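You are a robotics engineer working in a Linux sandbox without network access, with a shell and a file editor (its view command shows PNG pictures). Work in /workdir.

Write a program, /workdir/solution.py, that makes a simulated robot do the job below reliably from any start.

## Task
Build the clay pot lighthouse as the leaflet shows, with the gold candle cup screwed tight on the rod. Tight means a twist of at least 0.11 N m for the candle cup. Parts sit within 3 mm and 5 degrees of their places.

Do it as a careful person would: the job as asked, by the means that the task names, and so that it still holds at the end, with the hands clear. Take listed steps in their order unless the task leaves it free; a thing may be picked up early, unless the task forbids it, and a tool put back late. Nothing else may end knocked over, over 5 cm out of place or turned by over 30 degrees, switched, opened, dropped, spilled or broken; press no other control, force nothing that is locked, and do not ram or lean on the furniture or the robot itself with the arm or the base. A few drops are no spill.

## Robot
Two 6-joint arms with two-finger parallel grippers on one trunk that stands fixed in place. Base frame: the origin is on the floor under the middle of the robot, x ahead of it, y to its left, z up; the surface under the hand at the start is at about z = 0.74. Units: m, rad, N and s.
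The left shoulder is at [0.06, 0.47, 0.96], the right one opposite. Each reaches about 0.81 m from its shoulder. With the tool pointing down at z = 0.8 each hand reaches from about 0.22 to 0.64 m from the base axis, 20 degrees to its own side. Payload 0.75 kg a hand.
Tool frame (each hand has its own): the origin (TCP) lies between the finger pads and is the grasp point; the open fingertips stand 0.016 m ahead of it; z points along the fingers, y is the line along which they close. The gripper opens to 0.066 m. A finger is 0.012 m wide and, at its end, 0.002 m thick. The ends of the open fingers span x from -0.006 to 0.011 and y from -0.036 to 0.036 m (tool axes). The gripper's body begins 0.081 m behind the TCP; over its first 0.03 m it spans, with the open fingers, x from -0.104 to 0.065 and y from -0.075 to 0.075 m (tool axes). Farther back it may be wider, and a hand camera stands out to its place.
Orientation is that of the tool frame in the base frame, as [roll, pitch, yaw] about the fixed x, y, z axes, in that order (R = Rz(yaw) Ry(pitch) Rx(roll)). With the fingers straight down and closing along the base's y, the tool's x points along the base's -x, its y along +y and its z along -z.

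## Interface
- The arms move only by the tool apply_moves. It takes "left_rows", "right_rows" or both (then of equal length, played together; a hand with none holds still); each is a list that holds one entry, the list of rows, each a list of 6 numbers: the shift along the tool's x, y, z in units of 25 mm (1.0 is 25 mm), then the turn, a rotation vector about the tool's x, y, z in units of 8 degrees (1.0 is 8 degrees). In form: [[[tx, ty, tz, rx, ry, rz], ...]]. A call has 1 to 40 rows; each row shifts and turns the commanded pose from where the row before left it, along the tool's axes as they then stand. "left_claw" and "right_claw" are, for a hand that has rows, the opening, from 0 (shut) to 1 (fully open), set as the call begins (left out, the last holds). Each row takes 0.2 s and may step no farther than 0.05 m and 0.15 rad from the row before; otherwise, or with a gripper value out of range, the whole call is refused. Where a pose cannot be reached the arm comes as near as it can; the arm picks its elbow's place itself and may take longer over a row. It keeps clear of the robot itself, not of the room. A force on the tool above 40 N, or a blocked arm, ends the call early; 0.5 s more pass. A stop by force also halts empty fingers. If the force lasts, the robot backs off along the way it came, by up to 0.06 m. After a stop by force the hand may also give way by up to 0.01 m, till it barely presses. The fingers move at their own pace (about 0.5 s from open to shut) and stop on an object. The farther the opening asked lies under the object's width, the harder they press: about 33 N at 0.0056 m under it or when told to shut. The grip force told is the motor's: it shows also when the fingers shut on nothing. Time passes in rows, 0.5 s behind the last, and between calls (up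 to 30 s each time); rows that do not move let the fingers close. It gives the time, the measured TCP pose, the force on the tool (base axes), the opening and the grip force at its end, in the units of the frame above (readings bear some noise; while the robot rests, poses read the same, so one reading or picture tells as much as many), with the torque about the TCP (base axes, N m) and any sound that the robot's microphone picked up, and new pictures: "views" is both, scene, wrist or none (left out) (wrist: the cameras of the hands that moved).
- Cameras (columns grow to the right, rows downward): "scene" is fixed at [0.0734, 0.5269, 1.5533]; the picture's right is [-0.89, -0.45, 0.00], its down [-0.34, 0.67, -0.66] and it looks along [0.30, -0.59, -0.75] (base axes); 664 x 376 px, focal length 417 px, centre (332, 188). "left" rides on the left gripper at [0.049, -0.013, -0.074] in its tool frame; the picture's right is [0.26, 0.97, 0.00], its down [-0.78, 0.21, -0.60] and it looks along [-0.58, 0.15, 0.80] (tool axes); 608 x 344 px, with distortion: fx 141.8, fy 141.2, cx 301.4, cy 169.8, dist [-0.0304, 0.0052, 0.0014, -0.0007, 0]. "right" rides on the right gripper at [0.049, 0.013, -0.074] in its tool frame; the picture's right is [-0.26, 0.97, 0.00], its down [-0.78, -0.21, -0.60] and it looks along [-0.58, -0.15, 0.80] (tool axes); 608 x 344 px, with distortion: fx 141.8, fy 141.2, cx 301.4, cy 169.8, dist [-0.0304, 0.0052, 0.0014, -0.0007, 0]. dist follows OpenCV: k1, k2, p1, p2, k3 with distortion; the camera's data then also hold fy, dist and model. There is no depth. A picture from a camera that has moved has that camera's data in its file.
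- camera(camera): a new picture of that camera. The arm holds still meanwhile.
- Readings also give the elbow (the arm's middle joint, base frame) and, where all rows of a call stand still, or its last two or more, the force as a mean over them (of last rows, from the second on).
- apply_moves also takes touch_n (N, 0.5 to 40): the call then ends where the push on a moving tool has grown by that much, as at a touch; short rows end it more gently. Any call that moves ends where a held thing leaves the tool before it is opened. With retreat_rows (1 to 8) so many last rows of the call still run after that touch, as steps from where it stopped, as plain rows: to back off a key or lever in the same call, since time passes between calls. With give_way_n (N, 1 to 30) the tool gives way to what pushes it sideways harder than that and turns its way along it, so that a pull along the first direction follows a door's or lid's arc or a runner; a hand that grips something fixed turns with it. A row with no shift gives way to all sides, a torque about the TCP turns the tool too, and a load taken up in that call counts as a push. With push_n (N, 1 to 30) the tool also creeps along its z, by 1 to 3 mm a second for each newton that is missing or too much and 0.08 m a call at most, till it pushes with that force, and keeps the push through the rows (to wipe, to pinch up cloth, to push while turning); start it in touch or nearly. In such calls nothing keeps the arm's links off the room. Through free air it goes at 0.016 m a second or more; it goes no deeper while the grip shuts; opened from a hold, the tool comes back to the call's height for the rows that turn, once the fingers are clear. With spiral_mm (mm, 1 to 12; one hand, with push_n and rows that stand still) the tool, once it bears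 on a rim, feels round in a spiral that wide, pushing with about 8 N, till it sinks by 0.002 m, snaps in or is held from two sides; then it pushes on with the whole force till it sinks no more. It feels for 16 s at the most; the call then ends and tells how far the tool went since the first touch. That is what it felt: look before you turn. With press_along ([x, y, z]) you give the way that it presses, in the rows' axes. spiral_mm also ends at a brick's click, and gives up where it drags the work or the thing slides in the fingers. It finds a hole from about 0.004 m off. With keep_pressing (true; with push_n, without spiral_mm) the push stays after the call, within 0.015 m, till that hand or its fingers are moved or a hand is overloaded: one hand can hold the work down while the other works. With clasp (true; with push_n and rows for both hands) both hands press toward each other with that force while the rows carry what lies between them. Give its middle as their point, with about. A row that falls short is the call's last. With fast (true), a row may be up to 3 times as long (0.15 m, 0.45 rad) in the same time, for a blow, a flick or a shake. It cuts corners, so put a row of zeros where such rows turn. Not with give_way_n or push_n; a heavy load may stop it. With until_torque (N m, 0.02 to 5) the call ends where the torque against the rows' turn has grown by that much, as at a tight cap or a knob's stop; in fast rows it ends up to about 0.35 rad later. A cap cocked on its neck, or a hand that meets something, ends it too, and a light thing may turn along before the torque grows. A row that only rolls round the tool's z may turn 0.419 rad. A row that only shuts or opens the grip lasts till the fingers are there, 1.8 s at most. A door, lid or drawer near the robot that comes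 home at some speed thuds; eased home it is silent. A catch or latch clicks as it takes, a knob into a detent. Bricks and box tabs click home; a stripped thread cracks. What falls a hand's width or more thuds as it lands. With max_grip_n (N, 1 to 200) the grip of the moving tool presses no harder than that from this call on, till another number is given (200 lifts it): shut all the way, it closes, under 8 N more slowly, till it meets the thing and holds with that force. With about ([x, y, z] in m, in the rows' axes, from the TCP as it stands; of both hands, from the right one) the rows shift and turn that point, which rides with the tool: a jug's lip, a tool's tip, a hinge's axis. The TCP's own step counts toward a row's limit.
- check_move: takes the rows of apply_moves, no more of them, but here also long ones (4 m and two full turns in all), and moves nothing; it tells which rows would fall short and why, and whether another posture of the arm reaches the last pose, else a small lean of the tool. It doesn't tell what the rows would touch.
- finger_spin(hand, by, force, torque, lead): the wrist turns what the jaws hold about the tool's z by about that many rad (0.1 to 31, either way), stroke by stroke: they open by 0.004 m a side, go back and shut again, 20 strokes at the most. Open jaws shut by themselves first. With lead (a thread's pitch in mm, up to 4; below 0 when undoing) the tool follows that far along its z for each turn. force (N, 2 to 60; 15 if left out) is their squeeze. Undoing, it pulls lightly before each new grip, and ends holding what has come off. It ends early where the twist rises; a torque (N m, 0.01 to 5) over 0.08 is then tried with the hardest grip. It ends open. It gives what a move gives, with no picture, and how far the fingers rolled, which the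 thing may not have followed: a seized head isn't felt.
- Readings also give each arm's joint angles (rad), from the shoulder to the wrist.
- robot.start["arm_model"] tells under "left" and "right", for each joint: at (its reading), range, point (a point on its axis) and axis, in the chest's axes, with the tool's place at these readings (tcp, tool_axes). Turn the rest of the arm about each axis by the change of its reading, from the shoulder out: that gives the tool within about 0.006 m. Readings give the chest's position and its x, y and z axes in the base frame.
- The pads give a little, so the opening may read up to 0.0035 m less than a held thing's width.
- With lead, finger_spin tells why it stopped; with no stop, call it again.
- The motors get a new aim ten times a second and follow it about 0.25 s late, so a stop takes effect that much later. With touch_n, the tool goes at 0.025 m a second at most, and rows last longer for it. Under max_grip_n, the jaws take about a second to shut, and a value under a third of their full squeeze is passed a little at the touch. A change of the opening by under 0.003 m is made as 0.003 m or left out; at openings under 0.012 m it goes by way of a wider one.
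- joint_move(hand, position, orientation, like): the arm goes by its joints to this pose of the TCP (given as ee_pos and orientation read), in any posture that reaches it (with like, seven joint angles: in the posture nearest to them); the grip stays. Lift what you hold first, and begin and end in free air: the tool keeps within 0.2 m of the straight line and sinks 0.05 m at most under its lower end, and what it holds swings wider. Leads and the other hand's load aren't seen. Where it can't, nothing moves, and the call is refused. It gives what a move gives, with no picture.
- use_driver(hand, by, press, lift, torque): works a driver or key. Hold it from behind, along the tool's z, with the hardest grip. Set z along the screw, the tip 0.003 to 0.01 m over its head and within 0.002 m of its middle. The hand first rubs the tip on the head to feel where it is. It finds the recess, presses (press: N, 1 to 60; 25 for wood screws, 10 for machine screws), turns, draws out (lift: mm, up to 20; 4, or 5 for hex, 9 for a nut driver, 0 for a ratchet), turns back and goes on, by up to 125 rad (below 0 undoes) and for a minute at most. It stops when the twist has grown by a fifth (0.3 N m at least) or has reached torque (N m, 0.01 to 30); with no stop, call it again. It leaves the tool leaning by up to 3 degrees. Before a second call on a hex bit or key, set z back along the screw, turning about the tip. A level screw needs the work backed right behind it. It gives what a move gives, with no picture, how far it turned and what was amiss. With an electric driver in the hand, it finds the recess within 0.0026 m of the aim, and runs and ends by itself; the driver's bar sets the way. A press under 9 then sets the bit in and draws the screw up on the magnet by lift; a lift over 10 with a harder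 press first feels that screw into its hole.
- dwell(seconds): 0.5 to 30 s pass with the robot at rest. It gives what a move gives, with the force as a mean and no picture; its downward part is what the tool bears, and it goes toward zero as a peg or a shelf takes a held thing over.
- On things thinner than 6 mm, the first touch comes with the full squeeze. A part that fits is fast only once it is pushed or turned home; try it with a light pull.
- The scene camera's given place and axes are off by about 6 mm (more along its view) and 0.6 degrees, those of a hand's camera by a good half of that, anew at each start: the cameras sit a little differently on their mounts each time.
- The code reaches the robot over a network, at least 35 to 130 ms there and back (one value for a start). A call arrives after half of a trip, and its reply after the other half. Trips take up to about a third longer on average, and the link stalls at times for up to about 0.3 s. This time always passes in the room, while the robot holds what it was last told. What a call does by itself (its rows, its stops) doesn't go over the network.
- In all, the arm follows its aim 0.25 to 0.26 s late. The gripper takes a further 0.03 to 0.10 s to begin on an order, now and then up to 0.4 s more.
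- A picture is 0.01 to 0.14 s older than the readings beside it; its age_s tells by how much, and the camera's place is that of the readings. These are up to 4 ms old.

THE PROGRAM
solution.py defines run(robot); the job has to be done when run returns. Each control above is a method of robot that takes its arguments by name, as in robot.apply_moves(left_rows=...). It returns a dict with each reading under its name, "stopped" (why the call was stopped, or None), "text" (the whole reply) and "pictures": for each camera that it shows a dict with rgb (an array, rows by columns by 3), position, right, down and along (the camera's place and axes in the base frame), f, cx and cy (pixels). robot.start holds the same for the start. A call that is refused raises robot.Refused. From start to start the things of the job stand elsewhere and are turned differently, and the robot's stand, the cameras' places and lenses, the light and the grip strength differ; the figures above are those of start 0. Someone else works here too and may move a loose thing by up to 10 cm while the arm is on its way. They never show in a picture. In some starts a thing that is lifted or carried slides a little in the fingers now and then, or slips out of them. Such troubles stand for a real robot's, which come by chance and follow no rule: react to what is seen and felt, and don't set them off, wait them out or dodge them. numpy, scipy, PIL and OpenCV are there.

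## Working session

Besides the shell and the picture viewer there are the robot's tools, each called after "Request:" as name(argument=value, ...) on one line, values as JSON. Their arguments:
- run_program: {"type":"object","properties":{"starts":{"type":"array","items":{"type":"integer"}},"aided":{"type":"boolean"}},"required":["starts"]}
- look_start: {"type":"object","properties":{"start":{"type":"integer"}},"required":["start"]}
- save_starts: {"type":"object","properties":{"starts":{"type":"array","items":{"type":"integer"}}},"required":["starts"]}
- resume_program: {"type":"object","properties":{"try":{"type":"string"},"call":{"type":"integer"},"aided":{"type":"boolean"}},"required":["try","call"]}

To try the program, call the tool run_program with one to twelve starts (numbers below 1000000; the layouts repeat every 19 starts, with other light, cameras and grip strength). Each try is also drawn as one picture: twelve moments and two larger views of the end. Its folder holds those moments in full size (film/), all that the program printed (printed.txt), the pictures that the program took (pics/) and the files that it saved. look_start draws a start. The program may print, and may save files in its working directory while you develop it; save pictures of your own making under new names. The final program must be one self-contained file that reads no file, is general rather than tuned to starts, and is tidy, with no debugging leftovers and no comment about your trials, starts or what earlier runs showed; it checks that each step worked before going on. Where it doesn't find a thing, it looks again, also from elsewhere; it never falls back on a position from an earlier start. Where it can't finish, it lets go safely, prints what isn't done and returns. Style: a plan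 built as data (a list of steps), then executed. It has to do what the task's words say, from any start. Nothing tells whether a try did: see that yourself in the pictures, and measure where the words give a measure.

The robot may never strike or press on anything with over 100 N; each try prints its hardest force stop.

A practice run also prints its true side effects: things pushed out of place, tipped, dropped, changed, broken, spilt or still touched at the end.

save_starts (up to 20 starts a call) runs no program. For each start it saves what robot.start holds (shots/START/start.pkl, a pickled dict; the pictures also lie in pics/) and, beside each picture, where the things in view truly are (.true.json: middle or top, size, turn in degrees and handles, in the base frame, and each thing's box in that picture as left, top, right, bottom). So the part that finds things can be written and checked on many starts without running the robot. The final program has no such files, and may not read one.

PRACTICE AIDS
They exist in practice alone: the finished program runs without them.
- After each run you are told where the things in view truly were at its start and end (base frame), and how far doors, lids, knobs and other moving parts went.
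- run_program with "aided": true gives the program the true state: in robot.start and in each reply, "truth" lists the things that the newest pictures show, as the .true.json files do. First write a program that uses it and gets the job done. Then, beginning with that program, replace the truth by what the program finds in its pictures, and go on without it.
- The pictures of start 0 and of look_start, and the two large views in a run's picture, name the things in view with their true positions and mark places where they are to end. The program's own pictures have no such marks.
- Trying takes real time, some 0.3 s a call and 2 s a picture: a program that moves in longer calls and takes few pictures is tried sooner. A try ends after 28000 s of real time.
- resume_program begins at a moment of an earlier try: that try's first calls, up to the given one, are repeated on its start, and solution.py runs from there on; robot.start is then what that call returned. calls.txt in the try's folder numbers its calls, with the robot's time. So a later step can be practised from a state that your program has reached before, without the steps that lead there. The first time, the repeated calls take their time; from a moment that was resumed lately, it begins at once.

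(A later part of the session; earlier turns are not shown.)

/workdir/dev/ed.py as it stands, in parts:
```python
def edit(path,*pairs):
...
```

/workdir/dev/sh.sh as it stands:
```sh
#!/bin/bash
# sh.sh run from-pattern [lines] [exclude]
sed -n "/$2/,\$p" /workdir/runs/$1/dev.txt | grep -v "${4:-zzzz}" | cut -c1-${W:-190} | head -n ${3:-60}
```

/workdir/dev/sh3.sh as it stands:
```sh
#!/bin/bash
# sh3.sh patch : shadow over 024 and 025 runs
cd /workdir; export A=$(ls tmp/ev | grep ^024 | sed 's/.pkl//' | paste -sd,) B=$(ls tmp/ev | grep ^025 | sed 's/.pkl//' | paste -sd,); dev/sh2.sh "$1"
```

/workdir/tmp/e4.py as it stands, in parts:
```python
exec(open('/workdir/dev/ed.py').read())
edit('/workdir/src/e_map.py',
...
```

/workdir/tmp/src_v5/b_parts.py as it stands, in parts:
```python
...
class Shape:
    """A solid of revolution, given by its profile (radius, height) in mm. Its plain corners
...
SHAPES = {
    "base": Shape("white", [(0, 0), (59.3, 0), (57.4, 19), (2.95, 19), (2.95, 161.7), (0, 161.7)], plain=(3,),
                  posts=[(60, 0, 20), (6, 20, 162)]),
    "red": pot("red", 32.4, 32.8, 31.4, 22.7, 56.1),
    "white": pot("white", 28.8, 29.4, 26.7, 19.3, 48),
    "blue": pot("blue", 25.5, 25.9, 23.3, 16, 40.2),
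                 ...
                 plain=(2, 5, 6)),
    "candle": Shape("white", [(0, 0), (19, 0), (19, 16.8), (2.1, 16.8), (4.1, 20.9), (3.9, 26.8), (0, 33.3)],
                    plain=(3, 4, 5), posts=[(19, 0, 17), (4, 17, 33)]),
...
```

```bash
cd /workdir; W=150 dev/sh.sh 026_start55 "== 8 " 60 "look"
```

```text
== 8 put the candle in the cup @0 t=744.4
  pick candle left lean 15 turn -50 score 1.84 @0
    trim 1x [3.4 -2.8 2.8] -> [0.5 -0.6 2.8]
    trim 1x [0.1 -1.3 0.1] -> [-0.6 -0.6 1.1]
    trim 1x [-0.5 -0.9 0.7] -> [-0.2 0.7 0.7]
      candle vs base est [-3.2 135.8 5.4] true [-4.0 136.0 5.0] tilt 2.5/1 inhand [5.9 0.1 26.3] [-17.0 1.1 -54.7] w 0.0368
      candle vs base est [0.1 1.3 141.4] true [0.0 1.0 140.0] tilt 0.8/2 inhand [6.2 -0.2 25.5] [-16.7 1.9 -54.8] w 0.0368
      candle vs base est [0.0 1.4 141.3] true [0.0 1.0 140.0] tilt 0.8/2 inhand [6.1 -0.1 25.7] [-16.7 1.8 -54.8] w 0.0368
      candle vs base est [0.6 1.3 132.1] true [0.0 1.0 130.0] tilt 0.5/2 inhand [6.2 -0.1 25.7] [-17.1 1.6 -54.7] w 0.0368
      candle vs base est [-2.1 1.9 112.3] true [-2.0 1.0 111.0] tilt 0.7/2 inhand [6.3 -0.1 25.7] [-17.1 1.3 -54.7] w 0.0368
    trim 8x [2.2 -1.9 5.3] -> [-1.2 1.2 0.5]
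      candle vs base est [0.7 -1.0 117.2] true [1.0 -2.0 116.0] tilt 1.4/3 inhand [6.4 -0.0 25.5] [-17.7 0.9 -54.5] w 0.0368
    trim 1x [-1.0 1.3 0.0] -> [-0.2 0.2 1.3]
      candle vs base est [-0.1 0.1 115.6] true [0.0 0.0 114.0] tilt 1.3/3 inhand [6.4 0.0 25.6] [-17.4 0.8 -54.6] w 0.0368
   dip True moved [-1.0 1.1 -9.4] left -1.2 @40
      candle vs base est [-1.0 1.2 105.8] true [-1.0 0.0 105.0] tilt 1.7/2 inhand [6.4 0.0 25.6] [-16.0 0.5 -55.0] w 0.0368
   dip False moved [0.7 -1.3 0.2] left 0.7 @46
   release candle foot 169.5 true [0.918, 0.951] @46
  seated True candle [-0.1 -0.1 0.6] tilt 0.7 upset False [0.0 -1.0 104.0] 0
  truth red[-1.0 -1.0]z20t0 white[-1.0 -2.0]z68t0 blue[0.0 -1.0]z108t0 saucer[1.0 -1.0]z148t0 cup[0.0 0.0]z152t0 candle[0.0 -1.0]z169t0 | err bas2 red
The lighthouse is built.
```

Request:
resume_program(try="025_start40", call=563, aided=true)

```text
start 40: the program ran to its end; ended at 820 s after 46 calls; force stops 0; side effects: none; picture: runs/027_start40/film.png
truly, at the start (base frame, m): lighthouse base middle [0.425, -0.043, 0.83], turned -91.0 degrees; large red pot middle [0.504, 0.201, 0.777], turned 145.0 degrees; medium white pot middle [0.358, -0.183, 0.773], turned -37.0 degrees; small blue pot middle [0.308, -0.061, 0.769], turned 45.0 degrees; gallery saucer middle [0.47, -0.197, 0.755], turned 23.0 degrees; battery candle middle [0.532, -0.391, 0.756], turned 174.0 degrees; lantern tube middle [0.391, 0.116, 0.779], turned 28.0 degrees; lighthouse roof middle [0.414, -0.385, 0.761], turned -23.0 degrees; candle cup middle [0.402, 0.251, 0.751], turned -112.0 degrees; lighthouse project board middle [0.505, -0.044, 0.744], turned -91.0 degrees; lighthouse leaflet middle [0.678, -0.046, 0.882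], turned -91.0 degrees
truly, at the end (base frame, m): lighthouse base middle [0.41, -0.077, 0.83], turned -104.0 degrees; large red pot middle [0.41, -0.078, 0.797], turned 58.0 degrees; medium white pot middle [0.41, -0.078, 0.841], turned -43.0 degrees; small blue pot middle [0.41, -0.077, 0.877], turned 29.0 degrees; gallery saucer middle [0.41, -0.077, 0.903], turned 25.0 degrees; battery candle middle [0.41, -0.077, 0.934], turned -148.0 degrees; lantern tube middle [0.391, 0.116, 0.779], turned 28.0 degrees; lighthouse roof middle [0.414, -0.385, 0.761], turned -23.0 degrees; candle cup middle [0.41, -0.077, 0.912], turned 87.0 degrees; lighthouse project board middle [0.505, -0.044, 0.744], turned -91.0 degrees; lighthouse leaflet middle [0.678, -0.046, 0.882], turned -91.0 degrees
The lighthouse is built.
```

Request:
resume_program(try="025_start44", call=573, aided=true)

```text
start 44: the program ran to its end; ended at 865 s after 49 calls; force stops 1, the hardest at 40 N; side effects: none; picture: runs/028_start44/film.png
truly, at the start (base frame, m): lighthouse base middle [0.48, -0.058, 0.83], turned -90.0 degrees; large red pot middle [0.565, 0.217, 0.774], turned -12.0 degrees; medium white pot middle [0.507, -0.189, 0.773], turned -36.0 degrees; small blue pot middle [0.483, 0.068, 0.769], turned 124.0 degrees; gallery saucer middle [0.497, -0.316, 0.755], turned -164.0 degrees; battery candle middle [0.369, -0.272, 0.765], turned -172.0 degrees; lantern tube middle [0.351, 0.274, 0.77], turned -43.0 degrees; lighthouse roof middle [0.412, -0.415, 0.761], turned -79.0 degrees; candle cup middle [0.568, 0.122, 0.76], turned -19.0 degrees; lighthouse project board middle [0.56, -0.058, 0.744], turned -90.0 degrees
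truly, at the end (base frame, m): lighthouse base middle [0.379, -0.152, 0.83], turned -94.0 degrees; large red pot middle [0.378, -0.153, 0.797], turned 150.0 degrees; medium white pot middle [0.379, -0.152, 0.841], turned -38.0 degrees; small blue pot middle [0.38, -0.151, 0.877], turned 52.0 degrees; gallery saucer middle [0.379, -0.153, 0.903], turned -157.0 degrees; battery candle middle [0.378, -0.152, 0.934], turned -159.0 degrees; lantern tube middle [0.351, 0.274, 0.77], turned -43.0 degrees; lighthouse roof middle [0.412, -0.415, 0.761], turned -79.0 degrees; candle cup middle [0.379, -0.152, 0.912], turned -74.0 degrees; lighthouse project board middle [0.56, -0.058, 0.744], turned -90.0 degrees; lighthouse leaflet middle [0.734, -0.058, 0.882], turned -90.0 degrees
The lighthouse is built.
```

Request:
resume_program(try="025_start45", call=543, aided=true)

```text
start 45: the program ran to its end; ended at 790 s after 41 calls; force stops 0; side effects: none; picture: runs/029_start45/film.png
truly, at the start (base frame, m): lighthouse base middle [0.41, 0.045, 0.83], turned 152.0 degrees; large red pot middle [0.435, 0.299, 0.777], turned -23.0 degrees; medium white pot middle [0.368, -0.276, 0.764], turned 101.0 degrees; small blue pot middle [0.317, 0.387, 0.76], turned 135.0 degrees; gallery saucer middle [0.462, -0.223, 0.754], turned -171.0 degrees; battery candle middle [0.349, 0.163, 0.765], turned -2.0 degrees; lantern tube middle [0.289, 0.062, 0.779], turned -176.0 degrees; lighthouse roof middle [0.387, -0.087, 0.77], turned -78.0 degrees; candle cup middle [0.28, -0.067, 0.76], turned -10.0 degrees; teal t-shirt middle [0.428, -0.489, 0.772], its own corners (two of the hem, then the upper outer ends) [[0.403, -0.516, 0.741], [0.413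, -0.457, 0.741], [0.398, -0.398, 0.741], [0.472, -0.533, 0.741]], the middle of its top edge [0.443, -0.465, 0.801], 19% lying open; lighthouse project board middle [0.46, 0.042, 0.744], turned -90.0 degrees; lighthouse leaflet middle [0.634, 0.042, 0.882], turned -90.0 degrees
truly, at the end (base frame, m): lighthouse base middle [0.392, 0.06, 0.83], turned 136.0 degrees; large red pot middle [0.391, 0.06, 0.797], turned 34.0 degrees; medium white pot middle [0.392, 0.06, 0.841], turned 18.0 degrees; small blue pot middle [0.393, 0.06, 0.877], turned -161.0 degrees; gallery saucer middle [0.391, 0.06, 0.903], turned -76.0 degrees; battery candle middle [0.392, 0.06, 0.934], turned -36.0 degrees; lantern tube middle [0.289, 0.062, 0.779], turned -176.0 degrees; lighthouse roof middle [0.387, -0.087, 0.77], turned -78.0 degrees; candle cup middle [0.392, 0.06, 0.912], turned -85.0 degrees; lighthouse project board middle [0.46, 0.042, 0.744], turned -90.0 degrees; lighthouse leaflet middle [0.634, 0.042, 0.882], turned -90.0 degrees
The lighthouse is built.
```

```bash
cd /workdir && for r in 40 44 45; do for d in runs/025_start$r $(ls -d runs/02[6-9]_start$r); do echo "## $d"; sed -n '/== 8 /,/== 9 /p' $d/dev.txt | grep "candle vs\|dip\|seated" | sed 's/ inhand.*//; s/ *candle vs base//' | tail -n +3 | cut -c1-100; done; done
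```

```text
## runs/025_start40
 est [-1.6 0.8 140.6] true [-1.0 0.0 139.0] tilt 3.8/0
 est [-2.0 -1.4 127.0] true [-1.0 -2.0 126.0] tilt 0.6/4
 est [-1.3 -1.8 116.5] true [0.0 -2.0 115.0] tilt 0.2/3
 est [0.3 0.7 116.5] true [2.0 0.0 115.0] tilt 0.9/3
   dip True moved [-1.2 -0.1 -9.3] left -0.4 @592
 est [-0.8 0.6 106.6] true [1.0 0.0 106.0] tilt 1.3/3
   dip False moved [0.1 0.3 -0.1] left 1.2 @597
   look 601 is_seated r:can+1.00 r:cup+0.68 r:sau+0.88 r:blu+1.00 r:whi+0.94 r:bas+0.97 r:red+0.89
   look 602 is_seated l:sau+0.88 l:blu+0.98 l:cup+0.84 l:can+0.88 l:whi+0.98 l:bas+0.93 l:red+1.00
  seated True candle [-1.6 -0.3 1.2] tilt 0.4 upset False [0.0 0.0 104.0] 0
## runs/027_start40
 est [-0.8 -1.5 140.2] true [0.0 -2.0 139.0] tilt 2.5/1
 est [-1.3 -1.6 127.4] true [-1.0 -1.0 126.0] tilt 0.3/2
 est [-1.6 0.2 116.3] true [-1.0 0.0 115.0] tilt 0.6/2
 est [0.2 0.4 114.8] true [1.0 0.0 114.0] tilt 0.6/2
   dip True moved [-0.4 -1.4 -8.8] left -1.3 @37
 est [0.0 -0.9 106.0] true [0.0 0.0 105.0] tilt 1.8/2
   dip False moved [0.2 0.4 -0.3] left 0.3 @41
   look 45 is_seated r:can+0.90 r:sau+0.88 r:bas+0.97 r:cup+0.71 r:red+0.86 r:whi+0.94 r:blu+1.00
   look 46 is_seated l:sau+0.79 l:blu+0.96 l:whi+1.00 l:red+0.96 l:bas+0.95 l:can+0.94 l:cup+0.77
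  seated True candle [-0.5 -1.5 0.4] tilt 0.2 upset False [0.0 0.0 104.0] 0
## runs/025_start44
 est [0.3 0.6 142.8] true [1.0 0.0 141.0] tilt 2.9/1
 est [-2.8 -0.9 130.2] true [-2.0 -1.0 129.0] tilt 0.9/3
 est [-2.8 -0.8 117.0] true [-2.0 -1.0 116.0] tilt 0.5/2
 est [0.4 -0.3 117.2] true [2.0 0.0 116.0] tilt 0.5/3
 est [0.3 -0.0 116.5] true [1.0 0.0 115.0] tilt 0.1/3
   dip False moved [0.2 0.2 -7.0] left 2.2 @608
 est [0.7 -0.9 115.3] true [2.0 0.0 115.0] tilt 9.8/9
 est [0.1 1.6 117.1] true [1.0 2.0 116.0] tilt 1.1/1
 est [0.4 0.7 117.3] true [1.0 1.0 116.0] tilt 2.1/1
   dip True moved [-0.8 0.0 -11.1] left -1.2 @624
 est [-0.2 1.1 106.0] true [1.0 1.0 105.0] tilt 3.9/2
   dip False moved [0.6 0.4 -1.1] left 0.8 @629
   look 633 is_seated r:can+0.96 r:cup+0.93 r:sau+0.87 r:whi+0.81 r:bas+0.90 r:red+0.91
   look 634 is_seated l:sau+0.86 l:blu+1.00 l:cup+0.71 l:can+0.90 l:whi+1.00 l:bas+0.89 l:red+0.98
  seated True candle [-1.3 -0.2 0.8] tilt 1.0 upset False [0.0 0.0 104.0] 0
## runs/028_start44
 est [0.4 0.7 143.6] true [1.0 0.0 142.0] tilt 3.2/1
 est [-2.0 -1.8 129.5] true [-2.0 -2.0 128.0] tilt 0.6/3
 est [-2.6 -3.1 116.7] true [-2.0 -3.0 115.0] tilt 0.7/2
 est [-0.5 -0.2 116.7] true [0.0 0.0 115.0] tilt 0.6/3
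   dip True moved [-0.4 0.7 -10.5] left -1.1 @39
 est [-0.6 0.6 106.3] true [0.0 0.0 105.0] tilt 0.5/2
   dip False moved [0.3 0.2 -0.7] left 0.7 @44
   look 48 is_seated r:can+0.81 r:sau+0.91 r:bas+0.94 r:cup-0.50 r:red+0.88 r:whi+0.93
   look 49 is_seated l:sau+0.84 l:blu+1.00 l:can+0.93 l:whi+1.00 l:red+0.98 l:bas+0.92 l:cup+0.72
  seated True candle [-0.9 0.2 1.1] tilt 0.7 upset False [-1.0 0.0 104.0] 0
## runs/025_start45
 est [-2.9 -0.9 140.8] true [-2.0 -1.0 139.0] tilt 3.2/1
 est [-1.5 2.8 126.7] true [0.0 2.0 125.0] tilt 0.5/3
 est [-1.2 2.9 115.3] true [0.0 2.0 114.0] tilt 1.0/2
 est [0.8 -0.0 115.4] true [2.0 -1.0 114.0] tilt 0.9/3
   dip True moved [-1.4 1.1 -8.9] left -0.6 @577
 est [-0.6 1.1 106.3] true [1.0 0.0 105.0] tilt 1.5/3
   dip False moved [0.0 -0.0 0.0] left 1.1 @582
   look 586 is_seated l:can+0.89 l:cup+0.88 l:sau+0.91 l:whi+0.93 l:bas+0.90 l:red+0.94
   look 587 is_seated r:sau+0.91 r:cup+0.72 r:blu+0.94 r:can+0.98 r:whi+1.00 r:bas+0.99 r:red+1.00
  seated True candle [-0.7 0.6 1.2] tilt 0.2 upset False [0.0 0.0 104.0] 0
## runs/029_start45
 est [-2.8 -1.0 140.5] true [-2.0 -1.0 139.0] tilt 3.3/1
 est [-1.2 2.2 127.3] true [0.0 2.0 125.0] tilt 0.2/3
 est [-2.7 2.1 114.6] true [-2.0 2.0 113.0] tilt 1.4/3
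 est [0.4 0.6 114.1] true [1.0 0.0 113.0] tilt 0.5/3
   dip True moved [-1.1 1.2 -7.6] left -1.0 @33
 est [-0.5 1.6 106.3] true [0.0 1.0 105.0] tilt 0.8/2
   dip True moved [0.1 -0.3 -0.1] left -0.0 @36
   look 40 is_seated l:can+0.91 l:sau+0.86 l:bas+0.83 l:cup+0.81 l:red+0.97 l:whi+0.97
   look 41 is_seated r:sau+0.95 r:blu+0.94 r:can+1.00 r:whi+1.00 r:red+1.00 r:bas+1.00 r:cup+0.75
  seated True candle [-0.8 0.2 1.3] tilt 0.0 upset False [0.0 0.0 104.0] 0
```

```bash
cd /workdir; cat >> tmp/pa.py <<'EOF'
def S_(prof,plain):
    SHAPES['candle']=Shape('white',prof,plain=plain,posts=[(19,0,17),(4,17,33)])
def F_(z1=16.8,r2=None,z2=None,r=19,fl=((2,None),(4,22),(3,27.5),(0,33.3))):
    top=z2 or z1;fl=[(a,b or top) for a,b in fl]
    prof=[(0,0),(r,0),(r,z1)]+([(r2,z2)] if r2 else [])+fl
    S_(prof,tuple(range(3,len(prof)-1)))
EOF
for p in "0" "F_()" "F_(16)" "F_(17.6)" "F_(15,17.5,16.5)" "F_(16,17.5,17.5)" "F_(16.8,r=18.6)" "F_(16,r=19.3)"; do echo "== $p"; STEP=8 G="^candle" dev/sh3.sh "exec(open('/workdir/tmp/pa.py').read());$p"; done
```

```text
== 0
candle  n 84 lateral rms 1.11 max 2.4  z 0.9±0.6 tilt err rms 1.6 max 4.2 |
candle  n 77 lateral rms 0.90 max 1.9  z 1.4±0.8 tilt err rms 2.2 max 4.5 |
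== F_()
candle  n 84 lateral rms 1.11 max 2.4  z 1.0±0.6 tilt err rms 1.6 max 4.7 |
candle  n 77 lateral rms 0.87 max 1.8  z 1.4±0.8 tilt err rms 2.2 max 4.7 |
== F_(16)
candle  n 84 lateral rms 1.06 max 2.4  z 1.3±0.6 tilt err rms 1.5 max 4.2 |
candle  n 77 lateral rms 0.89 max 1.8  z 1.8±0.8 tilt err rms 2.0 max 4.3 |
== F_(17.6)
candle  n 84 lateral rms 1.13 max 2.5  z 0.6±0.6 tilt err rms 1.9 max 7.0 |
candle  n 77 lateral rms 0.93 max 2.0  z 1.0±0.7 tilt err rms 2.2 max 5.0 |
== F_(15,17.5,16.5)
candle  n 79 lateral rms 1.56 max 8.8  z 1.3±0.8 tilt err rms 2.1 max 7.8 |
candle  n 77 lateral rms 0.88 max 1.8  z 1.9±0.8 tilt err rms 2.0 max 4.6 |
== F_(16,17.5,17.5)
candle  n 84 lateral rms 1.10 max 2.5  z 1.0±0.6 tilt err rms 1.9 max 5.6 |
candle  n 77 lateral rms 0.87 max 1.9  z 1.6±0.8 tilt err rms 2.1 max 4.7 |
== F_(16.8,r=18.6)
candle  n 84 lateral rms 1.09 max 2.7  z 0.9±0.6 tilt err rms 1.4 max 3.4 |
candle  n 77 lateral rms 0.92 max 1.8  z 1.5±0.8 tilt err rms 1.9 max 4.0 |
== F_(16,r=19.3)
candle  n 84 lateral rms 1.16 max 4.2  z 1.3±0.6 tilt err rms 1.6 max 4.3 |
candle  n 77 lateral rms 0.87 max 1.8  z 1.8±0.8 tilt err rms 2.3 max 4.7 |
```

```bash
cd /workdir && FL="(2,16.6),(4,22),(3,27.5),(0,33.3)"; for p in "S_([(0,0),(19,0),(18.4,16.6),$FL],(3,4,5))" "S_([(0,0),(18.4,0),(19,16.6),$FL],(3,4,5))" "S_([(0,0),(18.2,0),(18.6,16.6),$FL],(3,4,5))" "S_([(0,0),(18.6,0),(18.2,16.6),$FL],(3,4,5))" "F_(16.8,r=18.6,fl=((2,None),(4,22.5),(3,28),(0,34.3)))" "F_(16.8,r=18.6,fl=((2,None),(4,21),(3,26.5),(0,32.3)))"; do echo "== $p"; STEP=8 G="^candle" dev/sh3.sh "exec(open('/workdir/tmp/pa.py').read());$p"; done
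```

```text
== S_([(0,0),(19,0),(18.4,16.6),(2,16.6),(4,22),(3,27.5),(0,33.3)],(3,4,5))
candle  n 84 lateral rms 1.15 max 2.7  z 1.1±0.7 tilt err rms 2.0 max 8.7 |
candle  n 77 lateral rms 0.94 max 1.8  z 1.6±0.8 tilt err rms 1.8 max 3.8 |
== S_([(0,0),(18.4,0),(19,16.6),(2,16.6),(4,22),(3,27.5),(0,33.3)],(3,4,5))
candle  n 84 lateral rms 1.08 max 2.4  z 1.0±0.6 tilt err rms 1.8 max 5.2 |
candle  n 77 lateral rms 0.92 max 1.8  z 1.5±0.8 tilt err rms 2.2 max 4.8 |
== S_([(0,0),(18.2,0),(18.6,16.6),(2,16.6),(4,22),(3,27.5),(0,33.3)],(3,4,5))
candle  n 84 lateral rms 1.11 max 2.8  z 1.0±0.6 tilt err rms 1.5 max 4.0 |
candle  n 77 lateral rms 0.97 max 1.7  z 1.5±0.8 tilt err rms 2.0 max 4.0 |
== S_([(0,0),(18.6,0),(18.2,16.6),(2,16.6),(4,22),(3,27.5),(0,33.3)],(3,4,5))
candle  n 84 lateral rms 1.21 max 3.2  z 1.0±0.7 tilt err rms 2.2 max 9.5 |
candle  n 77 lateral rms 0.98 max 1.7  z 1.6±0.8 tilt err rms 1.8 max 4.5 |
== F_(16.8,r=18.6,fl=((2,None),(4,22.5),(3,28),(0,34.3)))
candle  n 84 lateral rms 1.08 max 2.6  z 1.5±0.6 tilt err rms 1.5 max 4.1 |
candle  n 77 lateral rms 0.92 max 1.7  z 2.0±0.8 tilt err rms 1.9 max 3.9 |
== F_(16.8,r=18.6,fl=((2,None),(4,21),(3,26.5),(0,32.3)))
candle  n 84 lateral rms 1.10 max 2.7  z 0.4±0.6 tilt err rms 1.3 max 3.3 |
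candle  n 77 lateral rms 0.92 max 1.8  z 0.9±0.8 tilt err rms 1.9 max 4.1 |
```

```bash
cd /workdir && python3 - <<'EOF'
exec(open('/workdir/dev/ed.py').read())
edit('/workdir/src/b_parts.py',('''    "candle": Shape("white", [(0, 0), (19, 0), (19, 16.8), (2.1, 16.8), (4.1, 20.9), (3.9, 26.8), (0, 33.3)],''','''    "candle": Shape("white", [(0, 0), (18.7, 0), (18.7, 16.8), (2, 16.8), (4, 21.5), (3, 27), (0, 33)],'''))
EOF
cat dev/moved.py | head -30; grep -l "has moved\|not where it was" runs/*/dev.txt | head; grep -h "^!!" runs/02[2-5]*/dev.txt | sed 's/ @.*//; s/stopped in row.*hand): //' | cut -c1-90 | sort | uniq -c | sort -rn
```

```text
# lists jumps of things between truth reports while no hand is near
import sys,pickle,numpy as np,glob
for p in sys.argv[1:]:
    L=pickle.load(open(f'/workdir/runs/{p}/log.pkl','rb'));last={}
    for i,(k,kw,r) in enumerate(L):
        hands=[np.array(r[n+'_ee_pos']) for n in('left','right')] if 'left_ee_pos' in r else []
        for t in r.get('truth',[]) or []:
            c=np.array(t['centre']);n=t['name']
            if n in last:
                j,c0=last[n];d=np.linalg.norm(c-c0)
                near=min(np.linalg.norm(np.array(L[m][2][h+'_ee_pos'])-x) for m in range(j,i+1) for h in('left','right') if 'left_ee_pos' in L[m][2] for x in (c0,c))
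                if d>.008 and near>.075: print(p,n,'calls',j,i,'t',L[j][2]['clock'],r['clock'],c0,c,'moved %.3f nearest hand %.2f'%(d,near),'hands',*[h.round(2) for h in hands])
            last[n]=(i,c)
runs/021_start3/dev.txt
runs/023_start4/dev.txt
runs/025_start44/dev.txt
      6 !! start the cup on the rod: the cup cannot be moved
      5 !! put the candle in the cup: the candle does not sit at its place
      4 !! screw the cup tight: the cup does not sit at its place
      3 !! start the cup on the rod: the cup does not sit at its place
      3 !! screw the cup tight: the arm was blocked (hand on something outside); the commanded pos
      3 !! put the roof on the tube: the roof does not sit at its place
      3 !! put the roof on the tube: the roof could not be taken up
      3 !! put the roof on the tube: the held thing left the tool; the commanded pose is now the m
      2 !! set up the base: the force on the tool passed its limit at 40 N (the readings are from 
      2 !! set up the base: the arm was blocked; the commanded pose is now the measured one
      2 !! put the roof on the tube: the roof cannot be moved
      1 !! start the cup on the rod: a pose is out of reach
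      1 !! put the tube over the candle: the held thing left the tool; the commanded pose is now t
      1 !! put the roof on the tube: the roof is not where it was
      1 !! put the candle in the cup: a pose is out of reach
      1 !! put on the saucer: the held thing left the tool; the commanded pose is now the measured
      1 !! put on the red pot: the tower has moved
      1 !! put on the red pot: the red does not sit at its place
      1 !! put on the red pot: the left arm finds no way
      1 !! put on the red pot: the held thing left the tool; the commanded pose is now the measure
      1 !! put on the red pot: nowhere in sight: red
```

```bash
cd /workdir && OMP_NUM_THREADS=1 python3 dev/moved.py $(ls runs | grep "^02[1-5]_") 2>&1 | cut -c1-170
```

```text
021_start7 lighthouse base calls 529 530 t 798.5 806.9 [0.409 0.065 0.83 ] [0.364 0.066 0.845] moved 0.047 nearest hand 0.10 hands [0.4  0.07 0.94] [ 0.34 -0.1   0.89]
021_start7 large red pot calls 529 530 t 798.5 806.9 [0.409 0.064 0.797] [0.367 0.077 0.814] moved 0.047 nearest hand 0.12 hands [0.4  0.07 0.94] [ 0.34 -0.1   0.89]
021_start7 medium white pot calls 529 530 t 798.5 806.9 [0.41  0.065 0.841] [0.363 0.064 0.856] moved 0.049 nearest hand 0.09 hands [0.4  0.07 0.94] [ 0.34 -0.1   0.89]
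021_start7 lighthouse base calls 546 547 t 820.1 820.9 [0.363 0.07  0.843] [0.375 0.084 0.83 ] moved 0.023 nearest hand 0.11 hands [0.41 0.07 0.94] [ 0.34 -0.1   0.89]
021_start7 large red pot calls 546 547 t 820.1 820.9 [0.367 0.079 0.812] [0.376 0.083 0.797] moved 0.018 nearest hand 0.13 hands [0.41 0.07 0.94] [ 0.34 -0.1   0.89]
021_start7 medium white pot calls 546 547 t 820.1 820.9 [0.363 0.068 0.854] [0.376 0.084 0.841] moved 0.024 nearest hand 0.10 hands [0.41 0.07 0.94] [ 0.34 -0.1   0.89]
022_start2 large red pot calls 395 396 t 621.9 623.8 [ 0.418 -0.068  0.799] [ 0.415 -0.072  0.831] moved 0.032 nearest hand 0.09 hands [0.3  0.05 0.89] [ 0.41 -0.08  0.96
022_start2 lighthouse base calls 398 399 t 628.0 633.3 [ 0.419 -0.073  0.867] [ 0.413 -0.079  0.864] moved 0.009 nearest hand 0.09 hands [0.33 0.36 1.02] [ 0.42 -0.08  0.
022_start2 large red pot calls 398 399 t 628.0 633.3 [ 0.419 -0.074  0.835] [ 0.412 -0.079  0.831] moved 0.009 nearest hand 0.13 hands [0.33 0.36 1.02] [ 0.42 -0.08  0.96
022_start2 medium white pot calls 398 399 t 628.0 633.3 [ 0.42  -0.073  0.879] [ 0.413 -0.079  0.875] moved 0.010 nearest hand 0.08 hands [0.33 0.36 1.02] [ 0.42 -0.08  0
022_start2 large red pot calls 404 405 t 640.2 642.3 [ 0.411 -0.079  0.831] [ 0.406 -0.072  0.8  ] moved 0.032 nearest hand 0.10 hands [0.29 0.05 0.89] [ 0.41 -0.07  0.93
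022_start2 large red pot calls 417 418 t 653.6 655.6 [ 0.406 -0.073  0.799] [ 0.402 -0.074  0.841] moved 0.042 nearest hand 0.09 hands [0.29 0.05 0.89] [ 0.41 -0.07  0.97
022_start2 lighthouse base calls 420 421 t 659.9 661.4 [ 0.404 -0.072  0.874] [ 0.406 -0.072  0.858] moved 0.016 nearest hand 0.08 hands [0.33 0.36 1.02] [ 0.42 -0.07  0.
022_start2 large red pot calls 420 421 t 659.9 661.4 [ 0.402 -0.073  0.841] [ 0.404 -0.073  0.825] moved 0.016 nearest hand 0.11 hands [0.33 0.36 1.02] [ 0.42 -0.07  0.96
022_start2 large red pot calls 426 427 t 668.2 670.0 [ 0.404 -0.074  0.826] [ 0.409 -0.073  0.797] moved 0.029 nearest hand 0.10 hands [0.29 0.06 0.89] [ 0.42 -0.07  0.93
022_start4 medium white pot calls 66 67 t 110.0 114.0 [ 0.291 -0.304  0.773] [ 0.355 -0.239  0.773] moved 0.091 nearest hand 0.09 hands [0.33 0.37 1.02] [ 0.29 -0.31  0.8
022_start7 lighthouse base calls 54 55 t 80.7 85.2 [0.392 0.056 0.83 ] [0.452 0.1   0.83 ] moved 0.074 nearest hand 0.09 hands [0.43 0.3  0.88] [ 0.33 -0.36  1.01]
023_start2 lantern tube calls 236 237 t 354.0 359.3 [0.391 0.116 0.779] [0.355 0.17  0.779] moved 0.065 nearest hand 0.11 hands [0.4  0.26 0.83] [ 0.33 -0.36  1.02]
023_start4 lighthouse base calls 4 5 t 8.7 9.5 [ 0.372 -0.097  0.83 ] [ 0.362 -0.027  0.83 ] moved 0.071 nearest hand 0.15 hands [0.31 0.28 0.98] [ 0.31 -0.1   0.97]
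024_start10 lighthouse base calls 7 8 t 12.3 14.1 [ 0.478 -0.094  0.83 ] [ 0.496 -0.159  0.83 ] moved 0.067 nearest hand 0.16 hands [0.42 0.3  0.97] [ 0.42 -0.1   0.98]
024_start10 lighthouse base calls 8 9 t 14.1 14.9 [ 0.496 -0.159  0.83 ] [ 0.5   -0.174  0.83 ] moved 0.016 nearest hand 0.17 hands [0.42 0.3  0.97] [ 0.42 -0.1   0.98]
024_start14 lighthouse base calls 22 23 t 37.1 41.5 [ 0.48  -0.008  0.83 ] [0.419 0.052 0.83 ] moved 0.086 nearest hand 0.14 hands [0.33 0.36 1.02] [ 0.48 -0.01  0.97]
025_start54 battery candle calls 535 536 t 699.4 704.0 [ 0.443 -0.031  0.765] [ 0.412 -0.036  0.765] moved 0.031 nearest hand 0.09 hands [ 0.45 -0.02  0.85] [ 0.33 -0.36 
025_start54 battery candle calls 536 537 t 704.0 704.8 [ 0.412 -0.036  0.765] [ 0.365 -0.045  0.765] moved 0.048 nearest hand 0.09 hands [ 0.45 -0.02  0.85] [ 0.33 -0.36 
```

```bash
cd /workdir; ls; ls src dev tmp | head -120; wc -l src/*.py; cat dev/mk.sh; cat tmp/opt.py; awk 'length>120{print FILENAME": "FNR": "length}' src/*.py
```

```text
__pycache__
dev
montage.py
pics
runs
shots
solution.py
src
start0
tmp
dev:
bundle.py
cal0.py
cal1.py
calls.py
cmds.py
crop.py
crops.py
dips.py
ed.py
events.py
fing0.py
fing1.py
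fric.py
kin1.py
kinfit.py
lagstat.py
leaf.py
lib0.py
lib1.py
load.py
mk.sh
mk_sv.py
mkset.py
mock.py
moved.py
prof0.py
prof1.py
quant.py
replay.py
replay0.py
rows.py
see.py
seed.py
sh.sh
sh2.sh
sh3.sh
shadow.py
state.py
sv.py
sv2.sh
t_fit.py
t_plan.py
t_prof.py
t_prof2.py
t_site.py
t_survey.py
t_survey2.py
t_tilt.py
truth.py
vis0.py
x1.py
x1a.py
x1b.py
x1c.py
x1d.py
x1e.py
x1f.py
x2.py
x_common.py
x_dev.py
x_exp.py

src:
a_geom.py
b_parts.py
c_arm.py
d_view.py
e_map.py
e_search.py
f_move.py
g_room.py
h_plan.py
i_build.py
j_run.py

tmp:
a.png
a.txt
b.png
b.txt
c.png
c0.png
c1.png
cams.pkl
cams1.pkl
cols.pkl
e1.py
e1.txt
e2.py
e2.txt
e3.py
e4.py
err1.pkl
ev
fitres.pkl
fitset.pkl
lagrows.pkl
last.py
leaf0.png
leaf1.png
leaf2.png
leaf3.png
leaf4.png
leaf5.png
leaf6.png
leaf7.png
leafs.png
m0.png
m1.png
m2.png
m3.png
mock
mod.py
mounts.pkl
o.png
o1.txt
o2.png
o2.txt
opt.py
   114 src/a_geom.py
   108 src/b_parts.py
   153 src/c_arm.py
   249 src/d_view.py
   273 src/e_map.py
   236 src/e_search.py
   136 src/f_move.py
   122 src/g_room.py
   183 src/h_plan.py
   519 src/i_build.py
    43 src/j_run.py
  2136 total
#!/bin/bash
# usage: mk.sh extra files -> solution.py
cd /workdir; cat src/*.py "$@" > solution.py; python3 -m py_compile solution.py && wc -l solution.py
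ATTEMPTS=4
src/b_parts.py: 101: 122
src/e_search.py: 226: 125
src/g_room.py: 66: 124
src/i_build.py: 24: 123
src/i_build.py: 81: 121
src/i_build.py: 210: 124
src/i_build.py: 309: 121
src/i_build.py: 335: 121
```

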